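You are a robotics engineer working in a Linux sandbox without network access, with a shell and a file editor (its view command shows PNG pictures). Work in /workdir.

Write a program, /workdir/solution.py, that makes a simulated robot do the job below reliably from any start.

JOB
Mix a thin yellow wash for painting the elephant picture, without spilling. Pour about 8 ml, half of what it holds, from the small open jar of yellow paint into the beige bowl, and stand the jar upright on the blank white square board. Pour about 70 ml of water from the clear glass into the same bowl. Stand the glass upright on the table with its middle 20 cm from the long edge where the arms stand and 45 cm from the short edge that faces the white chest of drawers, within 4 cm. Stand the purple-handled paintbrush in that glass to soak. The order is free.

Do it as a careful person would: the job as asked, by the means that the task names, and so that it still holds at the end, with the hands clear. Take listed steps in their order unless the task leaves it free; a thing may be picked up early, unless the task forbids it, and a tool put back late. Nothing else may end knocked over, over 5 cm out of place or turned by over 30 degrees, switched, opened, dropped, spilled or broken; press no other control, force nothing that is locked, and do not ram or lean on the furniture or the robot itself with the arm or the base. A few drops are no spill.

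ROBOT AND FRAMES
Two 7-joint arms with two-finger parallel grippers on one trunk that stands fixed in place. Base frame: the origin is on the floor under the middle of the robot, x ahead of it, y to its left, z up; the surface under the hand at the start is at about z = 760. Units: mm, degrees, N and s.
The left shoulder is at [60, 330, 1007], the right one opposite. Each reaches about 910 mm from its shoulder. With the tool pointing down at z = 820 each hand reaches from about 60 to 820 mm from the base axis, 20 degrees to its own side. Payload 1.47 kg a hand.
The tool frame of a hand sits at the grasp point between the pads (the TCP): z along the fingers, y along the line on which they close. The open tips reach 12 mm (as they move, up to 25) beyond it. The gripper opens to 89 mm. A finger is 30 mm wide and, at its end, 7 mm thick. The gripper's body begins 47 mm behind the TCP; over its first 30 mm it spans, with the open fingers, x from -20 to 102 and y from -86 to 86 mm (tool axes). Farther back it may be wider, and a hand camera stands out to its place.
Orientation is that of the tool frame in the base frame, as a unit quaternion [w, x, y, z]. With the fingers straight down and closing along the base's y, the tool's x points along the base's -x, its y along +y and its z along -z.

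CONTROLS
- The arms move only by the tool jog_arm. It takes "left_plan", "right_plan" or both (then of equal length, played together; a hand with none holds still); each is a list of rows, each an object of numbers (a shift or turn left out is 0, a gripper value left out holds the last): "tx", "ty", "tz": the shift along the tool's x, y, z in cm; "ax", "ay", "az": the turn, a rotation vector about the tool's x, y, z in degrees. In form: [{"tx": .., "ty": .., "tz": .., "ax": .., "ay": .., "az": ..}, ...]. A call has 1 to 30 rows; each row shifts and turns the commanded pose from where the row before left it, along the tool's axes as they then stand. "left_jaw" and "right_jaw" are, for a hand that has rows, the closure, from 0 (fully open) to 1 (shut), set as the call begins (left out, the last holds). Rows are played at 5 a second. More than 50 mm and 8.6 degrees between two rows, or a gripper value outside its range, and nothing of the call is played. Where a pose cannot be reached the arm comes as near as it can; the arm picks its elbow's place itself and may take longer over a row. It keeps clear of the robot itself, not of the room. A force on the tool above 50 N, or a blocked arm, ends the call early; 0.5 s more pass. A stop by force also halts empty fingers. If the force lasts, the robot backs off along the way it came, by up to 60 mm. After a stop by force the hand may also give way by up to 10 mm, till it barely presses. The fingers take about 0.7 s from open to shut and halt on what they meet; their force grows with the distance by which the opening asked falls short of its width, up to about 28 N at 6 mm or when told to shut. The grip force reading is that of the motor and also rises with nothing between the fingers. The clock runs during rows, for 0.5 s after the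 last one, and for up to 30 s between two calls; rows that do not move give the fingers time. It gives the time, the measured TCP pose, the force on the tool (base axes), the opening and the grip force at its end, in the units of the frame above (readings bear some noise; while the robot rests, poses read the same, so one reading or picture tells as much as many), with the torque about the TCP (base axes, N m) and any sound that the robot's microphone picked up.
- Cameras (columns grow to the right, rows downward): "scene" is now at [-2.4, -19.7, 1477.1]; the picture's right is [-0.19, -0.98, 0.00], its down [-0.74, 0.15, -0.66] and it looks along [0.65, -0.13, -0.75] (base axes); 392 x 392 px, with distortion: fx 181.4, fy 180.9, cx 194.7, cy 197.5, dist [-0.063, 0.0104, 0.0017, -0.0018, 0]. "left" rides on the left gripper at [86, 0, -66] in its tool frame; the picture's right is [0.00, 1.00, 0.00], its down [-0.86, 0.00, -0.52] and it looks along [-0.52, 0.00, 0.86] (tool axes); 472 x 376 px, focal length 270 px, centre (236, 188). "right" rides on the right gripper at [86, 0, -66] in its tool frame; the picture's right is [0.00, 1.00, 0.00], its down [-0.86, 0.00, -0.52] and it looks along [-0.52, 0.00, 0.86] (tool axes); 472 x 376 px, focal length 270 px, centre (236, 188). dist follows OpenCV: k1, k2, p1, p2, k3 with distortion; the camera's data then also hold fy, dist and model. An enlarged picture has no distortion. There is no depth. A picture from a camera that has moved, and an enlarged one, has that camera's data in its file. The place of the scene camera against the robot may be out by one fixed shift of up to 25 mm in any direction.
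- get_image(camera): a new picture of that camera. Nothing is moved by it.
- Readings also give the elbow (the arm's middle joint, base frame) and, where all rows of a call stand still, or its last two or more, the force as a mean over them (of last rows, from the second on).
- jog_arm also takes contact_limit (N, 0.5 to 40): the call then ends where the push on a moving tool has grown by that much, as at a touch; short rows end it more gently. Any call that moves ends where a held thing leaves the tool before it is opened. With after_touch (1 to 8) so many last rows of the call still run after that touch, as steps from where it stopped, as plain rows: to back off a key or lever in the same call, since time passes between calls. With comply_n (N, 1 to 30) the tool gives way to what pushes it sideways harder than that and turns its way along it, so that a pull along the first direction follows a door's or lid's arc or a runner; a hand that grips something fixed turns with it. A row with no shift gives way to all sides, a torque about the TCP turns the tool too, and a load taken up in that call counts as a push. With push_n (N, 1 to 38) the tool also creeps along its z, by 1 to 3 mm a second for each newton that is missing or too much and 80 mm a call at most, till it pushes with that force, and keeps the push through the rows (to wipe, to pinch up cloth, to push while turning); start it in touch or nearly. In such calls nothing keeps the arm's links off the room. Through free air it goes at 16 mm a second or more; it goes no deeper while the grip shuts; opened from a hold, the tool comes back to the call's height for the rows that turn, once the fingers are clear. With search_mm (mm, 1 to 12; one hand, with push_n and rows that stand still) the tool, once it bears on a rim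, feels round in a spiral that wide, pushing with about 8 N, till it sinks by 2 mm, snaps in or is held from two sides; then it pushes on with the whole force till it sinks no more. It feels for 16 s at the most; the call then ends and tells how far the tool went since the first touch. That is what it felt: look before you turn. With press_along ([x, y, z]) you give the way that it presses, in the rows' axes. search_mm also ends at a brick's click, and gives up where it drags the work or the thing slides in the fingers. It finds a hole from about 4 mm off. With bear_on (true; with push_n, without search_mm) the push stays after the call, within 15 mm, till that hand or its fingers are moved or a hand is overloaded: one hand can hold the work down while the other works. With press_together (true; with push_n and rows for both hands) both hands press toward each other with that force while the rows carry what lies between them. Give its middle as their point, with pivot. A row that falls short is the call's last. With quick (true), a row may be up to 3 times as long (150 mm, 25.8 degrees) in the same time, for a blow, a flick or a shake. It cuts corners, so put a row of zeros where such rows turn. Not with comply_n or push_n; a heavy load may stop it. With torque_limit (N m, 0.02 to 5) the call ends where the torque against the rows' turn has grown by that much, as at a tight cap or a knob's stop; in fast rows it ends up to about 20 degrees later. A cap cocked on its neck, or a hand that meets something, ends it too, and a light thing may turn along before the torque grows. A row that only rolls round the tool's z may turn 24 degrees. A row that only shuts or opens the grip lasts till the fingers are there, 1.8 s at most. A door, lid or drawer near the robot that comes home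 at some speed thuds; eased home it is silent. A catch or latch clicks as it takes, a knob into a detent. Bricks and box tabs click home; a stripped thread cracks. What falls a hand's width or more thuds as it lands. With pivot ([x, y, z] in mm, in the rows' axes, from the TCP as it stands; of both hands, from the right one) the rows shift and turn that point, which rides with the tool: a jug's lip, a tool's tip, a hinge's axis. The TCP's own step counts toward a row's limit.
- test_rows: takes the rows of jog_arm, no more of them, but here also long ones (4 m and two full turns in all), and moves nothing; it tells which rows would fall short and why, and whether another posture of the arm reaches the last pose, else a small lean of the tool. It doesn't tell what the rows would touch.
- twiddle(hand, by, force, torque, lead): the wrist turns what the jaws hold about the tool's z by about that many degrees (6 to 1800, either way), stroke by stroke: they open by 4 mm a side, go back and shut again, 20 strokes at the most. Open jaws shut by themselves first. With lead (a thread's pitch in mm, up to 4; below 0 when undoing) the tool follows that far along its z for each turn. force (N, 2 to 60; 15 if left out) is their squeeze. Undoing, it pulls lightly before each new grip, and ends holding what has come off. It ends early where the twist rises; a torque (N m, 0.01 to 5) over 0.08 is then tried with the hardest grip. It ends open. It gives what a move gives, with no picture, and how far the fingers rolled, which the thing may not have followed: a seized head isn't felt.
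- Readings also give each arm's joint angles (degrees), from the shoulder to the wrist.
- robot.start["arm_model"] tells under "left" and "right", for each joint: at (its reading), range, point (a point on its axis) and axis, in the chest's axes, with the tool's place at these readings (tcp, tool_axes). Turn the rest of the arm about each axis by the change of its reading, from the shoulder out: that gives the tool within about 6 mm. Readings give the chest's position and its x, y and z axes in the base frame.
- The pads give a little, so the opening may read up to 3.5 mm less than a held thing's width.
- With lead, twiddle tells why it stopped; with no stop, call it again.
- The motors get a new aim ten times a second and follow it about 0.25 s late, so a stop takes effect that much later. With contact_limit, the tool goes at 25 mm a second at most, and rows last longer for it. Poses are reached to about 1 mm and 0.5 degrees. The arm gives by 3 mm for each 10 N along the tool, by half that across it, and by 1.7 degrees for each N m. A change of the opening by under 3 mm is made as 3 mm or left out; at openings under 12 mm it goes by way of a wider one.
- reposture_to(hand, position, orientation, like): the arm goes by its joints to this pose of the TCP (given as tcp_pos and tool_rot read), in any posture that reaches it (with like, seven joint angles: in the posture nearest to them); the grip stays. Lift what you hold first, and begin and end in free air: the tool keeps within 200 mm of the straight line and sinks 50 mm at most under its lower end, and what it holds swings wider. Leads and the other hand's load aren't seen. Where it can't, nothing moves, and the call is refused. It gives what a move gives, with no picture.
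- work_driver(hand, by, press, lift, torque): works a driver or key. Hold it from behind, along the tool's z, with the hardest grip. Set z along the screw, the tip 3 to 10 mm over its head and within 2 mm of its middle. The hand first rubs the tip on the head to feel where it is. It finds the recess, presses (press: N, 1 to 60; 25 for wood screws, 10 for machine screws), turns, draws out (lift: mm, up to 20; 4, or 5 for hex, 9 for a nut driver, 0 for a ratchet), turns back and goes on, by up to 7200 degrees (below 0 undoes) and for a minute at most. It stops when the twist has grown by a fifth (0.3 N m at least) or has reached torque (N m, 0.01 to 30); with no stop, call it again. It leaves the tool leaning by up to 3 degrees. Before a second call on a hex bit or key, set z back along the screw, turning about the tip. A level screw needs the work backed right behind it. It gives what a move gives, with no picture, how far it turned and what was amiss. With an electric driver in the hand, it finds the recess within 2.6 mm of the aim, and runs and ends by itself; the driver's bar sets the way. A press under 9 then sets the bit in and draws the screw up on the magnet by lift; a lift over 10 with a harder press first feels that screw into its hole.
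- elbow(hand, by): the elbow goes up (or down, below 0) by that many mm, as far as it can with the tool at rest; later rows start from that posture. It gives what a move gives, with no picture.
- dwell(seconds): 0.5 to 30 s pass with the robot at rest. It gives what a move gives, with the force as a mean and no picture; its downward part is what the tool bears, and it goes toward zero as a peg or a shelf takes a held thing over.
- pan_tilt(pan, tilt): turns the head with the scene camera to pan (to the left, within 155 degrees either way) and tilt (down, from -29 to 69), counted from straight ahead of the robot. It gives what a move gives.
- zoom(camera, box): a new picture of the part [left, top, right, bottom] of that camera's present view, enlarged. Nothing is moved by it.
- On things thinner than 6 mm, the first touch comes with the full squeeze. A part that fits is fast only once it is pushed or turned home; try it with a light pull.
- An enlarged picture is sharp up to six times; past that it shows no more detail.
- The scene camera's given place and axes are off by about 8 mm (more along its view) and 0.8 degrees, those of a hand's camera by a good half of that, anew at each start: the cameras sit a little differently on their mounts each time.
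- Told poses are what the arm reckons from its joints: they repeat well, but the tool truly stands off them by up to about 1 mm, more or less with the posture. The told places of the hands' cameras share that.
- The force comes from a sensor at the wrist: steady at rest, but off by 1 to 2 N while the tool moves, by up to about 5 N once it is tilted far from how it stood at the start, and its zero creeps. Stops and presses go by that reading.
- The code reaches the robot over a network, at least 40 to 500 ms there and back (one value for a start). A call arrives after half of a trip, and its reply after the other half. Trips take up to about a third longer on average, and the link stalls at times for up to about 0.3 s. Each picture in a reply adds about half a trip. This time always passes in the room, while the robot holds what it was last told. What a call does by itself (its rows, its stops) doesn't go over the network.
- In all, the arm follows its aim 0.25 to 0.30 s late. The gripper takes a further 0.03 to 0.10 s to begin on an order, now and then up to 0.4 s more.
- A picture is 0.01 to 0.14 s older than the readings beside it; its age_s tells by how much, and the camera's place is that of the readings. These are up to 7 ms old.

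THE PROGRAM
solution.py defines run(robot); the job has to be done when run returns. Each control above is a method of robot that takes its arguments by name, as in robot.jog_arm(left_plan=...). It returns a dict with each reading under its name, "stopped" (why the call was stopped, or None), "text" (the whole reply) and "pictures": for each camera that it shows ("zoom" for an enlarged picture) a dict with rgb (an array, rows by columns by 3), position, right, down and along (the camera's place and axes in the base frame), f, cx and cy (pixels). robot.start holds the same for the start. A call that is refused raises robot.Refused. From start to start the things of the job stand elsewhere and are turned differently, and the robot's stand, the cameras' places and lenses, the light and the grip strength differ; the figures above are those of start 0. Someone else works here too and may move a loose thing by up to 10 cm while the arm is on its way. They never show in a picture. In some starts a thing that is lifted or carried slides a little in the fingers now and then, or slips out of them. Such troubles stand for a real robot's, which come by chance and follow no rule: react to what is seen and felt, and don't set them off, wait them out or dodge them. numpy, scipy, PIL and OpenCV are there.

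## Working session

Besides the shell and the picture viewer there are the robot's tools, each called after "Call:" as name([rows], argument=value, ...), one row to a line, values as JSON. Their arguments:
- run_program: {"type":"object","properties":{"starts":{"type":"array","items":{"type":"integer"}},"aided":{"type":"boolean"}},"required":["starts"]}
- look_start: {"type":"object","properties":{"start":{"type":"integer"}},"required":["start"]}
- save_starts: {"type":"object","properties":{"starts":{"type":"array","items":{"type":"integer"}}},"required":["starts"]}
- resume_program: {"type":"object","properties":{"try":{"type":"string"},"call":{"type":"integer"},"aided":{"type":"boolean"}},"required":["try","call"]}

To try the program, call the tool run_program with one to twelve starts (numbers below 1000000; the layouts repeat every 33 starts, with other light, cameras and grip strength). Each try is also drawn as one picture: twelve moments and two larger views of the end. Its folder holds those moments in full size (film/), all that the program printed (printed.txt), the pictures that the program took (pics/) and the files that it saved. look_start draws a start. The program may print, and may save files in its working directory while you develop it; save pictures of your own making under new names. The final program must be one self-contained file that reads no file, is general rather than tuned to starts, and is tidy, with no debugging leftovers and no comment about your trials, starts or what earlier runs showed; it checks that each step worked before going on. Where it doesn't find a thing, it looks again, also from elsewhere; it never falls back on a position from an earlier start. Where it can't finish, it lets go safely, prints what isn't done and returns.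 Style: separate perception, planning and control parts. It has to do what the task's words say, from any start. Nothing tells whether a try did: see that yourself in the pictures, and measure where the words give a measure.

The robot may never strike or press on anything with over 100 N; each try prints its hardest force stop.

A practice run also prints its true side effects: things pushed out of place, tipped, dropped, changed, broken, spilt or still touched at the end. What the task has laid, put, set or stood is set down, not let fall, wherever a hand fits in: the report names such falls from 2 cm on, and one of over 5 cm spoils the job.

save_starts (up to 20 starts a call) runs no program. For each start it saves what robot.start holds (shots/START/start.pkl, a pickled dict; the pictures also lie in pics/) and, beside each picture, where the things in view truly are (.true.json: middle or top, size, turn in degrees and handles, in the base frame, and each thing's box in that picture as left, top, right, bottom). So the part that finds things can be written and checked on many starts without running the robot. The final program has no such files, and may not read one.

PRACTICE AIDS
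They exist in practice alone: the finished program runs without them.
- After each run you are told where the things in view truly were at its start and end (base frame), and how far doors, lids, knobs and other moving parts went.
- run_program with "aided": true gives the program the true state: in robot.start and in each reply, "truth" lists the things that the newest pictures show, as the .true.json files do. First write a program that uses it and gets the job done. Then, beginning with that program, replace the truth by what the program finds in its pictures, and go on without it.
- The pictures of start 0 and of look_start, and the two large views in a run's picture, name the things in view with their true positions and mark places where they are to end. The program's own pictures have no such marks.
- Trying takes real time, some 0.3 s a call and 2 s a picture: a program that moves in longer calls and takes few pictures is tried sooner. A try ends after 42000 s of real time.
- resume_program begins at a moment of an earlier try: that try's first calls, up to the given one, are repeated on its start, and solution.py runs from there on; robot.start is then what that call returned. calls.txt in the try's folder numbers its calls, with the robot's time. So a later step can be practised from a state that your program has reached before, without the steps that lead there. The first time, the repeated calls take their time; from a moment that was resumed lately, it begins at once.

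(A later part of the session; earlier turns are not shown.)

View /workdir/dev/v.png

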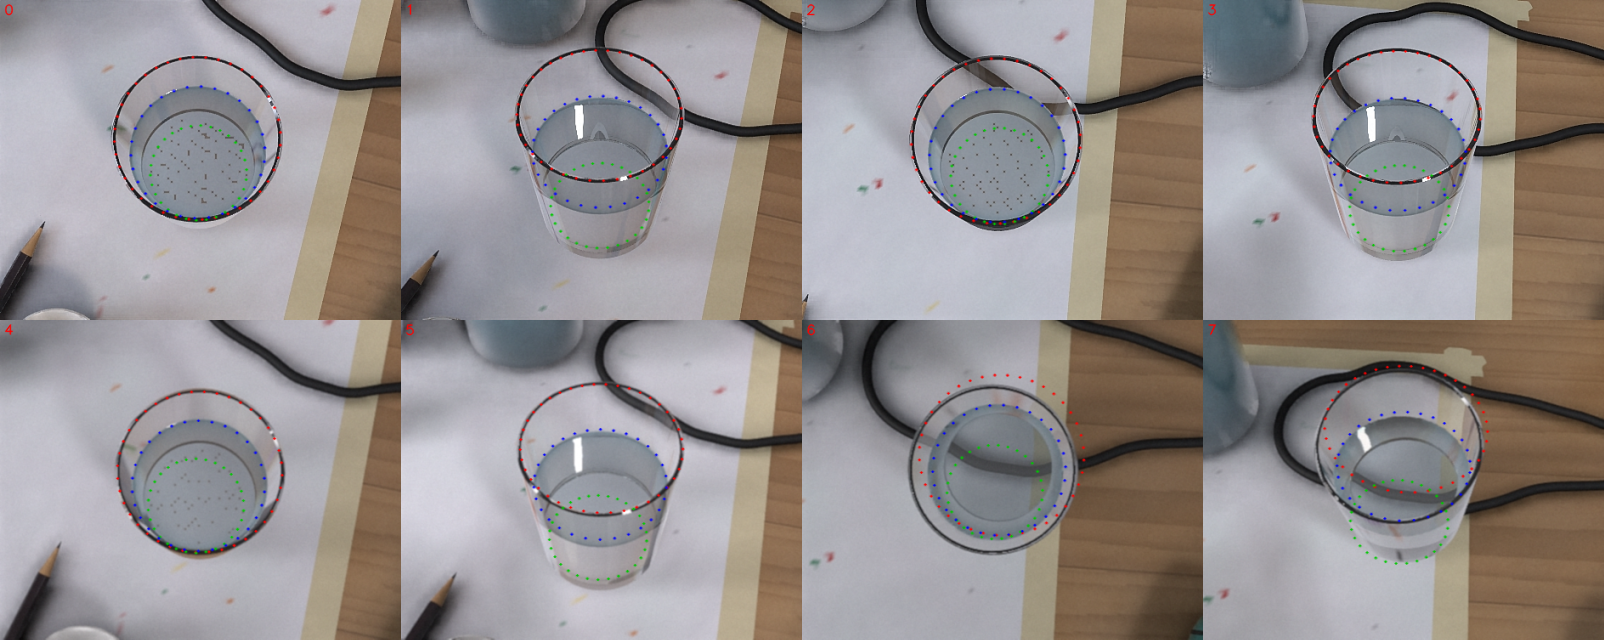

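```bash
cd /workdir; ls; ls dev dev/src; cat dev/src/a_head.py dev/src/b_camera.py
```

```text
dev
pics
runs
shots
solution.py
start0
dev:
base.py
cloud0.pkl
cloud14.pkl
cloud16.pkl
cloud18.pkl
cloud21.pkl
cloud29.pkl
cloud30.pkl
cloud31.pkl
cloud32.pkl
cloud9.pkl
e1.py
e10.py
e11.py
e12.py
e13.py
e2.py
e3.py
e4.py
e5.py
e6.py
e7.py
e8.py
e9.py
fing.pkl
fing.py
ikfit.py
lay.py
m0.png
m12.png
m24.png
mont.py
off.py
pics.py
src
summ.py
t1.py
t2.py
t3.py
t4.py
v.png
w.png
xbase.py

dev/src:
a_head.py
b_camera.py
c_find.py
d_fit.py
kin.py
"""Mixes a thin yellow wash: paint and water go into the bowl, the jar onto the board,
the glass to its place on the table and the brush into the glass.

Units are mm, degrees, N, s and ml. Poses are 4 x 4 matrices in the robot's base frame.
"""
import math
from dataclasses import dataclass, field, replace

import cv2
import numpy as np
from scipy import ndimage
from scipy.optimize import brentq, least_squares
from scipy.spatial import cKDTree
from scipy.spatial.transform import Rotation

TABLE = 760.0
UP = np.array([0.0, 0.0, 1.0])
SIDES = ("left", "right")


# ----------------------------------------------------------------------------------------
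# Geometry
# ----------------------------------------------------------------------------------------

def unit(vector):
    vector = np.asarray(vector, float)
    return vector / np.linalg.norm(vector, axis=-1, keepdims=True)


def wrap(angle):
    return (angle + 180.0) % 360.0 - 180.0


def heading(yaw):
    return np.array([math.cos(math.radians(yaw)), math.sin(math.radians(yaw)), 0.0])


def bearing(vector):
    return math.degrees(math.atan2(vector[1], vector[0]))


def lean(axis):
    """Angle between an axis and the vertical."""
    return math.degrees(math.acos(np.clip(unit(axis)[2], -1.0, 1.0)))


def apart(a, b):
    """Distance between two places as seen from above."""
    return float(np.hypot(a[0] - b[0], a[1] - b[1]))


def at_height(place, z):
    return np.array([place[0], place[1], z], float)


def pose(position=(0.0, 0.0, 0.0), axes=np.eye(3)):
    matrix = np.eye(4)
    matrix[:3, :3] = axes
    matrix[:3, 3] = position
    return matrix


def rotation(vector):
    return Rotation.from_rotvec(vector, degrees=True).as_matrix()


def rotation_vector(axes):
    return Rotation.from_matrix(axes).as_rotvec(degrees=True)


def tilted(position, yaw, tilt=0.0):
    """A frame whose x points along yaw and whose z is tipped that way from the vertical."""
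    a, t = math.radians(yaw), math.radians(tilt)
    ca, sa, ct, st = math.cos(a), math.sin(a), math.cos(t), math.sin(t)
    return pose(position, [[ca * ct, -sa, ca * st], [sa * ct, ca, sa * st], [-st, 0.0, ct]])


def hand_pose(position, yaw, pitch):
    """A tool pose with the fingers along yaw, pitch below the level, and the camera on top."""
    return tilted(position, yaw, pitch) @ pose(axes=[[0, 0, 1], [0, -1, 0], [1, 0, 0]])


def frame_along(position, z_axis, y_hint):
    z_axis = unit(z_axis)
    x_axis = unit(np.cross(y_hint, z_axis))
    return pose(position, np.column_stack([x_axis, np.cross(z_axis, x_axis), z_axis]))


def moved(matrix, shift):
    return pose(matrix[:3, 3] + shift, matrix[:3, :3])


def apply(matrix, points):
    return np.asarray(points, float) @ np.swapaxes(matrix[..., :3, :3], -1, -2) + (
        matrix[..., None, :3, 3] if matrix.ndim > 2 else matrix[:3, 3])


def gap(a, b):
    """Distance and angle between two poses, or between two stacks of poses."""
    cosine = (np.sum(a[..., :3, :3] * b[..., :3, :3], axis=(-1, -2)) - 1.0) / 2.0
    return (np.linalg.norm(a[..., :3, 3] - b[..., :3, 3], axis=-1),
            np.degrees(np.arccos(np.clip(cosine, -1.0, 1.0))))


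def between(a, b, shares):
    """Poses at these shares of the straight way from a to b; a and b may be stacks."""
    turn = rotation_vector(np.swapaxes(a[..., :3, :3], -1, -2) @ b[..., :3, :3])
    poses = np.array([a] * len(shares))
    for matrix, share in zip(poses, shares):
        matrix[..., :3, :3] = a[..., :3, :3] @ rotation(turn * share)
        matrix[..., :3, 3] += (b[..., :3, 3] - a[..., :3, 3]) * share
    return poses


def circle(centre, axis, radius, count=72):
    angles = np.linspace(0.0, 2.0 * math.pi, count, endpoint=False)
    flat = np.column_stack([np.cos(angles), np.sin(angles), np.zeros(count)])
    hint = (0.0, 1.0, 0.0) if abs(unit(axis)[1]) < 0.9 else (1.0, 0.0, 0.0)
    return apply(frame_along(centre, axis, hint), radius * flat)

# ----------------------------------------------------------------------------------------
# Perception: cameras
# ----------------------------------------------------------------------------------------

NOMINAL_MOUNT = pose((86.0, 0.0, -65.5), unit([[0, 1, 0], [-0.856, 0, -0.517], [-0.517, 0, 0.856]]).T)
FULL_OPENING = 89.0


def camera_frame(raw):
    axes = np.column_stack([raw["right"], raw["down"], raw["along"]])
    return pose(raw["position"], Rotation.from_matrix(axes).as_matrix())


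def sample(image, pixels):
    """Interpolated image values at these pixels; NaN outside the image."""
    pixels = np.asarray(pixels, np.float32)
    flat = np.nan_to_num(pixels.reshape(-1, 2), nan=-9.0).clip(-9.0, 9999.0)
    grid = np.resize(flat, (len(flat) // 1024 + 1, 1024, 2))
    values = cv2.remap(image, grid, None, cv2.INTER_LINEAR, borderValue=(math.nan,) * 4)
    return values.reshape((-1,) + image.shape[2:])[:len(flat)].reshape(pixels.shape[:-1] + image.shape[2:])


def fingertip(opening):
    """How far the fingertips reach beyond the TCP."""
    return float(np.interp(opening, [0.0, 22.0, 32.0, 50.0, 70.0, 89.0], [25.3, 25.0, 24.0, 22.0, 18.0, 12.0]))


class Lens:
    """A hand camera: where it truly sits on its gripper, and what it takes for white."""

    def __init__(self, raw, tool):
        self.told = np.linalg.inv(tool) @ camera_frame(raw)
        self.mount = self.told
        self.focal = raw["f"]
        self.size = np.array(raw["rgb"].shape[1::-1], float)
        self.centre = np.array([raw["cx"], raw["cy"]]) - 0.5
        self.white = np.ones(3, np.float32)

    def pixels(self, mount, points):
        local = apply(np.linalg.inv(mount), points)
        return self.centre + self.focal * local[..., :2] / local[..., 2:]

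    def finger_edges(self, mount):
        """Pixels on the outline of the open fingers, and the outward direction at each."""
        places, normals = [], []
        for side in (-1.0, 1.0):
            for start, end, inside, count in (
                    ((-10.0, 44.2, 11.67), (10.0, 44.2, 11.67), (0.0, 44.2, 0.0), 10),
                    ((-14.23, 44.2, 5.0), (-14.23, 44.2, -17.0), (0.0, 44.2, 0.0), 10),
                    ((16.22, 50.78, 7.0), (16.22, 50.78, -2.0), (16.22, 44.2, 0.0), 6),
                    ((16.22, 47.28, 10.3), (16.22, 49.58, 10.3), (16.22, 44.2, 0.0), 3)):
                points = np.vstack([np.linspace(start, end, count), inside]) * (1.0, side, 1.0)
                pixels = self.pixels(mount, points)
                normal = unit(pixels[-2] - pixels[0])[::-1] * (1.0, -1.0)
                places.append(pixels[:-1])
                normals.append(np.tile(normal * np.sign(normal @ (pixels[0] - pixels[-1])), (count, 1)))
        return np.vstack(places), np.vstack(normals)

    def calibrate(self, raws):
        """Fits the mount to the dark, open fingers and the white point to the brightest pale areas."""
        stack = np.array([raw["rgb"] for raw in raws], np.float32)
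        colours = stack[:, ::4, ::4].reshape(-1, 3)
        colours = colours[(colours.max(axis=1) < 245) & (colours.min(axis=1) > 0.75 * colours.max(axis=1))]
        white = np.median(colours[colours.min(axis=1) >= np.percentile(colours.min(axis=1), 50)], axis=0)
        self.white = (white / white.mean()).astype(np.float32)
        brightest = stack.max(axis=(0, 3))

        def mount_for(offset):
            return NOMINAL_MOUNT @ pose(offset[:3], rotation(offset[3:]))

        background = (cv2.GaussianBlur(brightest, (0, 0), 1.0) > 70).astype(np.float32)
        steps = np.arange(-30.0, 31.0, 1.5)
        shifts = np.stack(np.meshgrid(steps, steps), axis=-1).reshape(-1, 1, 2)
        trials = []
        for depth in np.arange(-15.0, 15.1, 1.5):
            places, normals = self.finger_edges(mount_for([0, 0, depth, 0, 0, 0]))
            scores = np.nansum(sample(background, places + 2.5 * normals + shifts)
                               - sample(background, places - 2.5 * normals + shifts), axis=1)
            trials.append((scores.max(), *(-0.4 * shifts[scores.argmax(), 0]), depth))
        offset = np.r_[max(trials)[1:], 0.0, 0.0, 0.0]
        for reach in (6.0, 4.0, 3.0):
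            places, normals = self.finger_edges(mount_for(offset))
            profiles = sample(brightest, places[:, None] + np.arange(-reach, reach + 0.1, 0.25)[:, None] * normals[:, None])
            dark, light = np.median(profiles[:, :4], axis=1), np.median(profiles[:, -4:], axis=1)
            shares = np.clip((profiles - dark[:, None]) / np.maximum(light - dark, 1.0)[:, None], 0.0, 1.0)
            edges = places + normals * (reach - 0.25 * (shares.sum(axis=1, keepdims=True) - 0.5))
            good = light - dark > 35
            if good.sum() < 30:
                return

            def misfit(trial):
                across = np.sum((self.finger_edges(mount_for(trial))[0] - edges) * normals, axis=1)
                return np.r_[across[good] / 0.25, trial[:3] / 4.0, trial[3:] / 0.35]

            offset = least_squares(misfit, offset, loss="soft_l1").x
        self.mount = mount_for(offset)


class Picture:
    """A hand camera's picture, in colour measures that hold under any light; the fingers are NaN."""

    def __init__(self, raw, lens, opening):
        self.tool = camera_frame(raw) @ np.linalg.inv(lens.told)
        self.frame = self.tool @ lens.mount
        self.eye = self.frame[:3, 3]
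        self.focal = raw["f"]
        self.centre = np.array([raw["cx"], raw["cy"]]) - 0.5
        logs = np.log(raw["rgb"].astype(np.float32) / lens.white + 12.0)
        fingers = np.zeros(logs.shape[:2], np.uint8)
        for side in (-1.0, 1.0):
            corners = [(x, side * (opening / 2.0 + y), z) for x in (-16.0, 17.0) for y, z in (
                (-1.0, fingertip(opening) + 1.0), (9.0, fingertip(opening) + 1.0), (-1.0, -35.0), (40.0, -35.0))]
            outline = self.project(apply(self.tool, corners)).clip(-20000, 20000)
            cv2.fillConvexPoly(fingers, cv2.convexHull(outline.astype(np.int32)), 1)
        logs[fingers > 0] = np.nan
        red, green, blue = cv2.split(logs)
        self.light = (red + green + blue) / 3.0
        self.redness = red - green
        self.yellowness = (red + green) / 2.0 - blue
        self.colour = cv2.merge([self.light, self.redness, self.yellowness])

    def project(self, points):
        local = apply(np.linalg.inv(self.frame), np.reshape(points, (-1, 3))).reshape(np.shape(points))
        return self.centre + self.focal * local[..., :2] / np.maximum(local[..., 2:], 1e-3)

    def rays(self, pixels):
        flat = (np.asarray(pixels, float) - self.centre) / self.focal
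        return np.concatenate([flat, np.ones_like(flat[..., :1])], axis=-1) @ self.frame[:3, :3].T

    def on_plane(self, pixels, point, normal=UP):
        rays = self.rays(pixels)
        return self.eye + rays * (((point - self.eye) @ normal) / (rays @ normal))[..., None]

    def at(self, image, points):
        return sample(image, self.project(points))

    def grain(self, point):
        """The size of a pixel at this point."""
        return float(np.linalg.norm(point - self.eye) / self.focal)
```

```bash
cd /workdir; cat dev/src/c_find.py dev/src/d_fit.py
```

```text
# ----------------------------------------------------------------------------------------
# Perception: the things on the table
# ----------------------------------------------------------------------------------------

BOWL_RADIUS, BOWL_HEIGHT = 59.0, 41.0
BOARD_SIDE, BOARD_HEIGHT = 152.0, 5.0
JAR_RADIUS, JAR_HEIGHT = 16.0, 38.0
GLASS_RADIUS, GLASS_HEIGHT = 34.8, 85.0
BRUSH_LENGTH, HANDLE_LENGTH = 189.0, 150.0


class TopView:
    """A level square of the room, onto which pictures are laid."""

    def __init__(self, centre, reach, step):
        offsets = np.arange(-reach, reach + step / 2.0, step)
        x, y = np.meshgrid(offsets, offsets, indexing="ij")
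        self.points = np.dstack([x, y, np.zeros_like(x)]) + centre
        self.step = step

    def colours(self, pictures):
        return [picture.at(picture.colour, self.points) for picture in pictures]

    @staticmethod
    def mean(layers):
        layers = np.array(layers, np.float32)
        count = np.isfinite(layers).sum(axis=0)
        return np.where(count > 0, np.nansum(layers, axis=0) / np.maximum(count, 1), np.nan).astype(np.float32)

    def edges(self, colours):
        """Edge directions as doubled-angle vectors, of length one for a clear edge."""
        layers = []
        for colour in colours:
            weighted = cv2.GaussianBlur(colour * np.float32([1.0, 3.0, 1.5]), (5, 5), 0.8)
            gx, gy = np.gradient(weighted, axis=(0, 1))
            xx, yy, xy = (np.sum(a * b, axis=2) for a, b in ((gx, gx), (gy, gy), (gx, gy)))
            layers.append(np.dstack([xx - yy, 2.0 * xy]) / (xx + yy + 0.02 ** 2)[..., None])
        return np.nan_to_num(self.mean(layers))

    def match(self, edges, outline, normals):
        """For each place, the share of an outline around it that lies on edges of its direction."""
        cells = np.round(outline[:, :2] / self.step).astype(int)
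        half = np.abs(cells).max()
        kernel = np.zeros((2 * half + 1, 2 * half + 1, 2), np.float32)
        angles = 2.0 * np.arctan2(normals[:, 1], normals[:, 0])
        np.add.at(kernel, tuple((cells + half).T), np.column_stack([np.cos(angles), np.sin(angles)]) / len(cells))
        return sum(cv2.filter2D(edges[..., i], -1, kernel[..., i], borderType=cv2.BORDER_CONSTANT) for i in (0, 1))

    def share(self, mask, radius):
        """For each place, the share of a disc around it that lies in the mask."""
        size = 2 * int(radius / self.step) + 1
        disc = cv2.getStructuringElement(cv2.MORPH_ELLIPSE, (size, size)).astype(np.float32)
        return cv2.filter2D(mask.astype(np.float32), -1, disc / disc.sum(), borderType=cv2.BORDER_CONSTANT)

    def peaks(self, scores, least, count=1):
        """The best places, best first, with their scores."""
        tops = (scores >= ndimage.maximum_filter(scores, 15)) & (scores >= least)
        order = np.argsort(-scores[tops])[:count]
        return list(zip(self.points[tops][order], scores[tops][order]))

    def rings(self, colours, radius):
        outline = circle(np.zeros(3), UP, radius, 360)
        return self.match(self.edges(colours), outline, outline)


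def is_wood(colour):
    return (colour[..., 1] > 0.115) & (colour[..., 1] < 0.3) & (colour[..., 2] > 0.2) & (colour[..., 2] < 0.6)


def is_yellow(colour):
    return (colour[..., 2] > 0.65) & (colour[..., 1] > -0.1) & (colour[..., 1] < 0.42 * colour[..., 2])


def is_purple(colour):
    return (colour[..., 1] > 0.12) & (colour[..., 1] - 2.0 * colour[..., 2] > 0.3) & (colour[..., 2] < 0.0)


def raised_points(pictures):
    """Points that stand above the table, and their colours, from pictures taken a short way apart."""
    def texture(picture):
        light = picture.light + picture.yellowness / 2.0
        detail = cv2.GaussianBlur(light, (3, 3), 0.7) - cv2.blur(np.nan_to_num(light, nan=4.0), (9, 9))
        return np.where(np.isfinite(light), np.tanh(detail / 0.15), np.nan).astype(np.float32)

    first, others = pictures[0], pictures[1:]
    reference, textures = texture(first), [texture(picture) for picture in others]
    rows, columns = reference.shape
    corners = np.float32([[0, 0], [columns, 0], [columns, rows], [0, rows]])
    heights = np.arange(-21.0, 190.0, 3.0)
    costs = []
    for height in heights:
        plane = first.on_plane(corners, (TABLE + height) * UP)
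        squares = np.zeros_like(reference)
        for picture, image in zip(others, textures):
            warp = cv2.getPerspectiveTransform(corners, np.float32(picture.project(plane)))
            squares += (reference - cv2.warpPerspective(
                image, warp, (columns, rows), flags=cv2.INTER_LINEAR | cv2.WARP_INVERSE_MAP, borderValue=math.nan)) ** 2
        costs.append(cv2.blur(np.nan_to_num(squares, nan=2.0), (5, 5)))
    costs = np.array(costs)
    best, lowest = heights[costs.argmin(axis=0)], costs.min(axis=0)
    rival = np.where(np.abs(heights[:, None, None] - best) > 20.0, costs, np.inf).min(axis=0)
    contrast = cv2.blur(np.nan_to_num(reference) ** 2, (5, 5))
    sure = (lowest < 0.4 * rival - 0.002) & (lowest < 0.5 * contrast) & (np.abs(reference) > 0.08)
    level = sure & (np.abs(best) < 15.0)
    best -= np.median(best[level]) if level.sum() > 200 else 0.0
    sure &= (best >= 12.0) & (costs[np.abs(heights) < 15.0].max(axis=0) < 1.9)
    points = first.on_plane(np.argwhere(sure)[:, ::-1], (TABLE + best[sure])[:, None] * UP)
    crowded = cKDTree(points).query_ball_point(points, 9.0, return_length=True) >= 12
    return points[crowded], first.colour[sure][crowded]


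def fit_edge(along, across):
    """Slope and offset of the straight line that most of these samples lie on, or None."""
    if len(along) < 40:
        return None
    slopes = np.radians(np.arange(-12.0, 12.1, 0.5))
    offsets = across - slopes[:, None] * along
    votes = (np.abs(offsets[:, :, None] - offsets[:, None, ::4]) < 4.0).sum(axis=1)
    slope, seed = np.unravel_index(votes.argmax(), votes.shape)
    near = np.abs(offsets[slope] - offsets[slope, 4 * seed]) < 4.0
    return np.polyfit(along[near], across[near], 1) if near.sum() >= 40 else None


def find_table_corner(pictures, centre):
    """The corner of the near long edge and the right short edge; x points across the table, y along it."""
    view = TopView(at_height(centre, TABLE), 600.0, 3.0)
    colour = view.mean(view.colours(pictures))
    labels, count = ndimage.label(ndimage.binary_opening(is_wood(colour), iterations=2))
    if not count:
        return None
    wood = labels == np.argmax(np.bincount(labels.ravel())[1:]) + 1
    lines = []
    for axis in (0, 1):
        mask, seen, points = (np.swapaxes(a, 0, axis) for a in (wood, np.isfinite(colour[..., 0]), view.points))
        first, lanes = mask.argmax(axis=0), np.arange(mask.shape[1])
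        border = points[first, lanes][(first > 4) & seen[first - 4, lanes]]
        lines.append(fit_edge(border[:, 1 - axis], border[:, axis] - view.step / 2.0))
    if lines[0] is None or lines[1] is None or abs(lines[0][0] + lines[1][0]) > 0.06:
        return None
    corner = np.linalg.solve([[1.0, -lines[0][0]], [-lines[1][0], 1.0]], [lines[0][1], lines[1][1]])
    return tilted(at_height(corner, TABLE), -math.degrees(math.atan(lines[0][0])))


def find_bowl(pictures, centre, reach):
    """The middle of the bowl's rim: a ring of its size with a warm colour inside."""
    view = TopView(at_height(centre, TABLE + BOWL_HEIGHT), reach + BOWL_RADIUS, 1.5)
    colours = view.colours(pictures)
    colour = view.mean(colours)
    beige = (colour[..., 2] > 0.06) & (colour[..., 1] < 0.45 * colour[..., 2] + 0.01)
    found = view.peaks(view.rings(colours, BOWL_RADIUS) * (view.share(beige, BOWL_RADIUS) > 0.25), 0.3)
    return found[0][0] if found else None


def find_board(pictures, centre, reach):
    """The middle of the blank board's top: a square of its size that is plain white inside."""
    view = TopView(at_height(centre, TABLE + BOARD_HEIGHT), reach + BOARD_SIDE, 2.5)
    colours = view.colours(pictures)
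    colour, edges = view.mean(colours), view.edges(colours)
    marked = (np.abs(colour[..., 1]) > 0.09) | (np.abs(colour[..., 2]) > 0.16)
    side = np.column_stack([np.full(60, 0.5), np.linspace(-0.5, 0.5, 60), np.zeros(60)]) * BOARD_SIDE
    scores = []
    for yaw in np.arange(0.0, 90.0, 2.0):
        turns = [tilted(np.zeros(3), yaw + quarter) for quarter in (0, 90, 180, 270)]
        scores.append(view.match(edges, np.vstack([apply(turn, side) for turn in turns]),
                                 np.repeat([turn[:3, 0] for turn in turns], len(side), axis=0)))
    found = view.peaks(np.max(scores, axis=0) * (view.share(marked, 0.42 * BOARD_SIDE) < 0.12), 0.4)
    return found[0][0] if found else None


def find_jar(points, colours):
    """The middle of the jar's mouth: a small yellow cluster at its height."""
    yellow = points[is_yellow(colours) & (np.abs(points[:, 2] - TABLE - JAR_HEIGHT + 4.0) < 11.0)]
    if not len(yellow):
        return None
    tree = cKDTree(yellow[:, :2])
    inner, outer = (tree.query_ball_point(yellow[:, :2], radius, return_length=True) for radius in (28.0, 60.0))
    scores = inner - 4 * (outer - inner)
    if scores.max() < 15:
        return None
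    cluster = yellow[tree.query_ball_point(yellow[scores.argmax(), :2], 28.0)]
    return at_height(np.percentile(cluster, [5, 95], axis=0).mean(axis=0), TABLE + JAR_HEIGHT)

GLASS_FLOOR_RADIUS, GLASS_DEPTH, GLASS_MOUTH_RADIUS = 26.0, 78.0, 33.6


def trace_dark_ring(picture, ring, reach):
    """Where a thin dark line runs near this ring: pixels, directions across the line, and which were found."""
    pixels = picture.project(ring)
    across = unit(np.roll(pixels, -1, axis=0) - np.roll(pixels, 1, axis=0))[:, ::-1] * (1.0, -1.0)
    grain = picture.grain(ring.mean(axis=0))
    offsets = np.linspace(-reach, reach, 61) / grain
    width = max(2.0, 1.6 / grain)
    smooth = cv2.GaussianBlur(picture.light, (5, 5), 0.8)
    before, on, after = (sample(smooth, pixels[:, None] + (offsets + shift)[:, None] * across[:, None])
                         for shift in (-width, 0.0, width))
    depth = np.nan_to_num(np.minimum(before, after) - on) * np.exp(-0.5 * (offsets * grain / reach) ** 2)
    best = depth.argmax(axis=1)
    found = (depth.max(axis=1) > 0.025) & (best > 0) & (best < len(offsets) - 1)
    return pixels + offsets[best, None] * across, across, found


def fit_glass(pictures, guess, leeway, reach=6.0):
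    """Fits the glass's rim and floor to the pictures.

    The guess is a frame at the middle of the rim with z along the glass; leeway tells how far it may be
    off in its three shifts and two tilts. Gives the frame and the share of the rim that was seen.
    """
    rings = [circle((0.0, 0.0, 0.0), UP, GLASS_RADIUS), circle((0.0, 0.0, -GLASS_DEPTH), UP, GLASS_FLOOR_RADIUS)]

    def frame_for(change):
        return guess @ pose(change[:3], rotation([*change[3:], 0.0]))

    def distances(change, picture, ring, pixels, across, found):
        points = apply(frame_for(change), ring)
        return np.sum((picture.project(points) - pixels) * across, axis=1)[found] * picture.grain(points.mean(axis=0))

    change = np.zeros(5)
    for reaches in ((reach,), (reach / 2.0,), (2.5, 5.0), (1.5, 3.0), (1.5, 1.5)):
        traces = [(picture, ring, *trace_dark_ring(picture, apply(frame_for(change), ring), span))
                  for ring, span in zip(rings, reaches) for picture in pictures]
        change = least_squares(
            lambda trial: np.concatenate([distances(trial, *trace) * 4.0 / reaches[0] for trace in traces]
                                         + [trial / leeway]), change, loss="cauchy").x
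    seen = [np.sum(np.abs(distances(change, *trace)) < 0.7) / len(rings[0]) for trace in traces[:len(pictures)]]
    return frame_for(change), float(np.mean(seen))


def glass_inner_radius(depth):
    return GLASS_MOUTH_RADIUS + (GLASS_FLOOR_RADIUS - GLASS_MOUTH_RADIUS) * depth / GLASS_DEPTH


def water_scores(pictures, glass, depths):
    scores = np.zeros(len(depths))
    flat = circle(np.zeros(3), UP, 1.0)
    middles = glass[:3, 3] - depths[:, None] * glass[:3, 2]
    for picture in pictures:
        inside, outside = (picture.at(cv2.GaussianBlur(picture.redness, (5, 5), 1.0),
                                      middles[:, None] + (glass_inner_radius(depths) + shift)[:, None, None] * flat)
                           for shift in (-1.2, 1.2))
        scores += np.nan_to_num(np.clip(outside - inside, -0.06, 0.06)).mean(axis=1)
    return scores / len(pictures)
```

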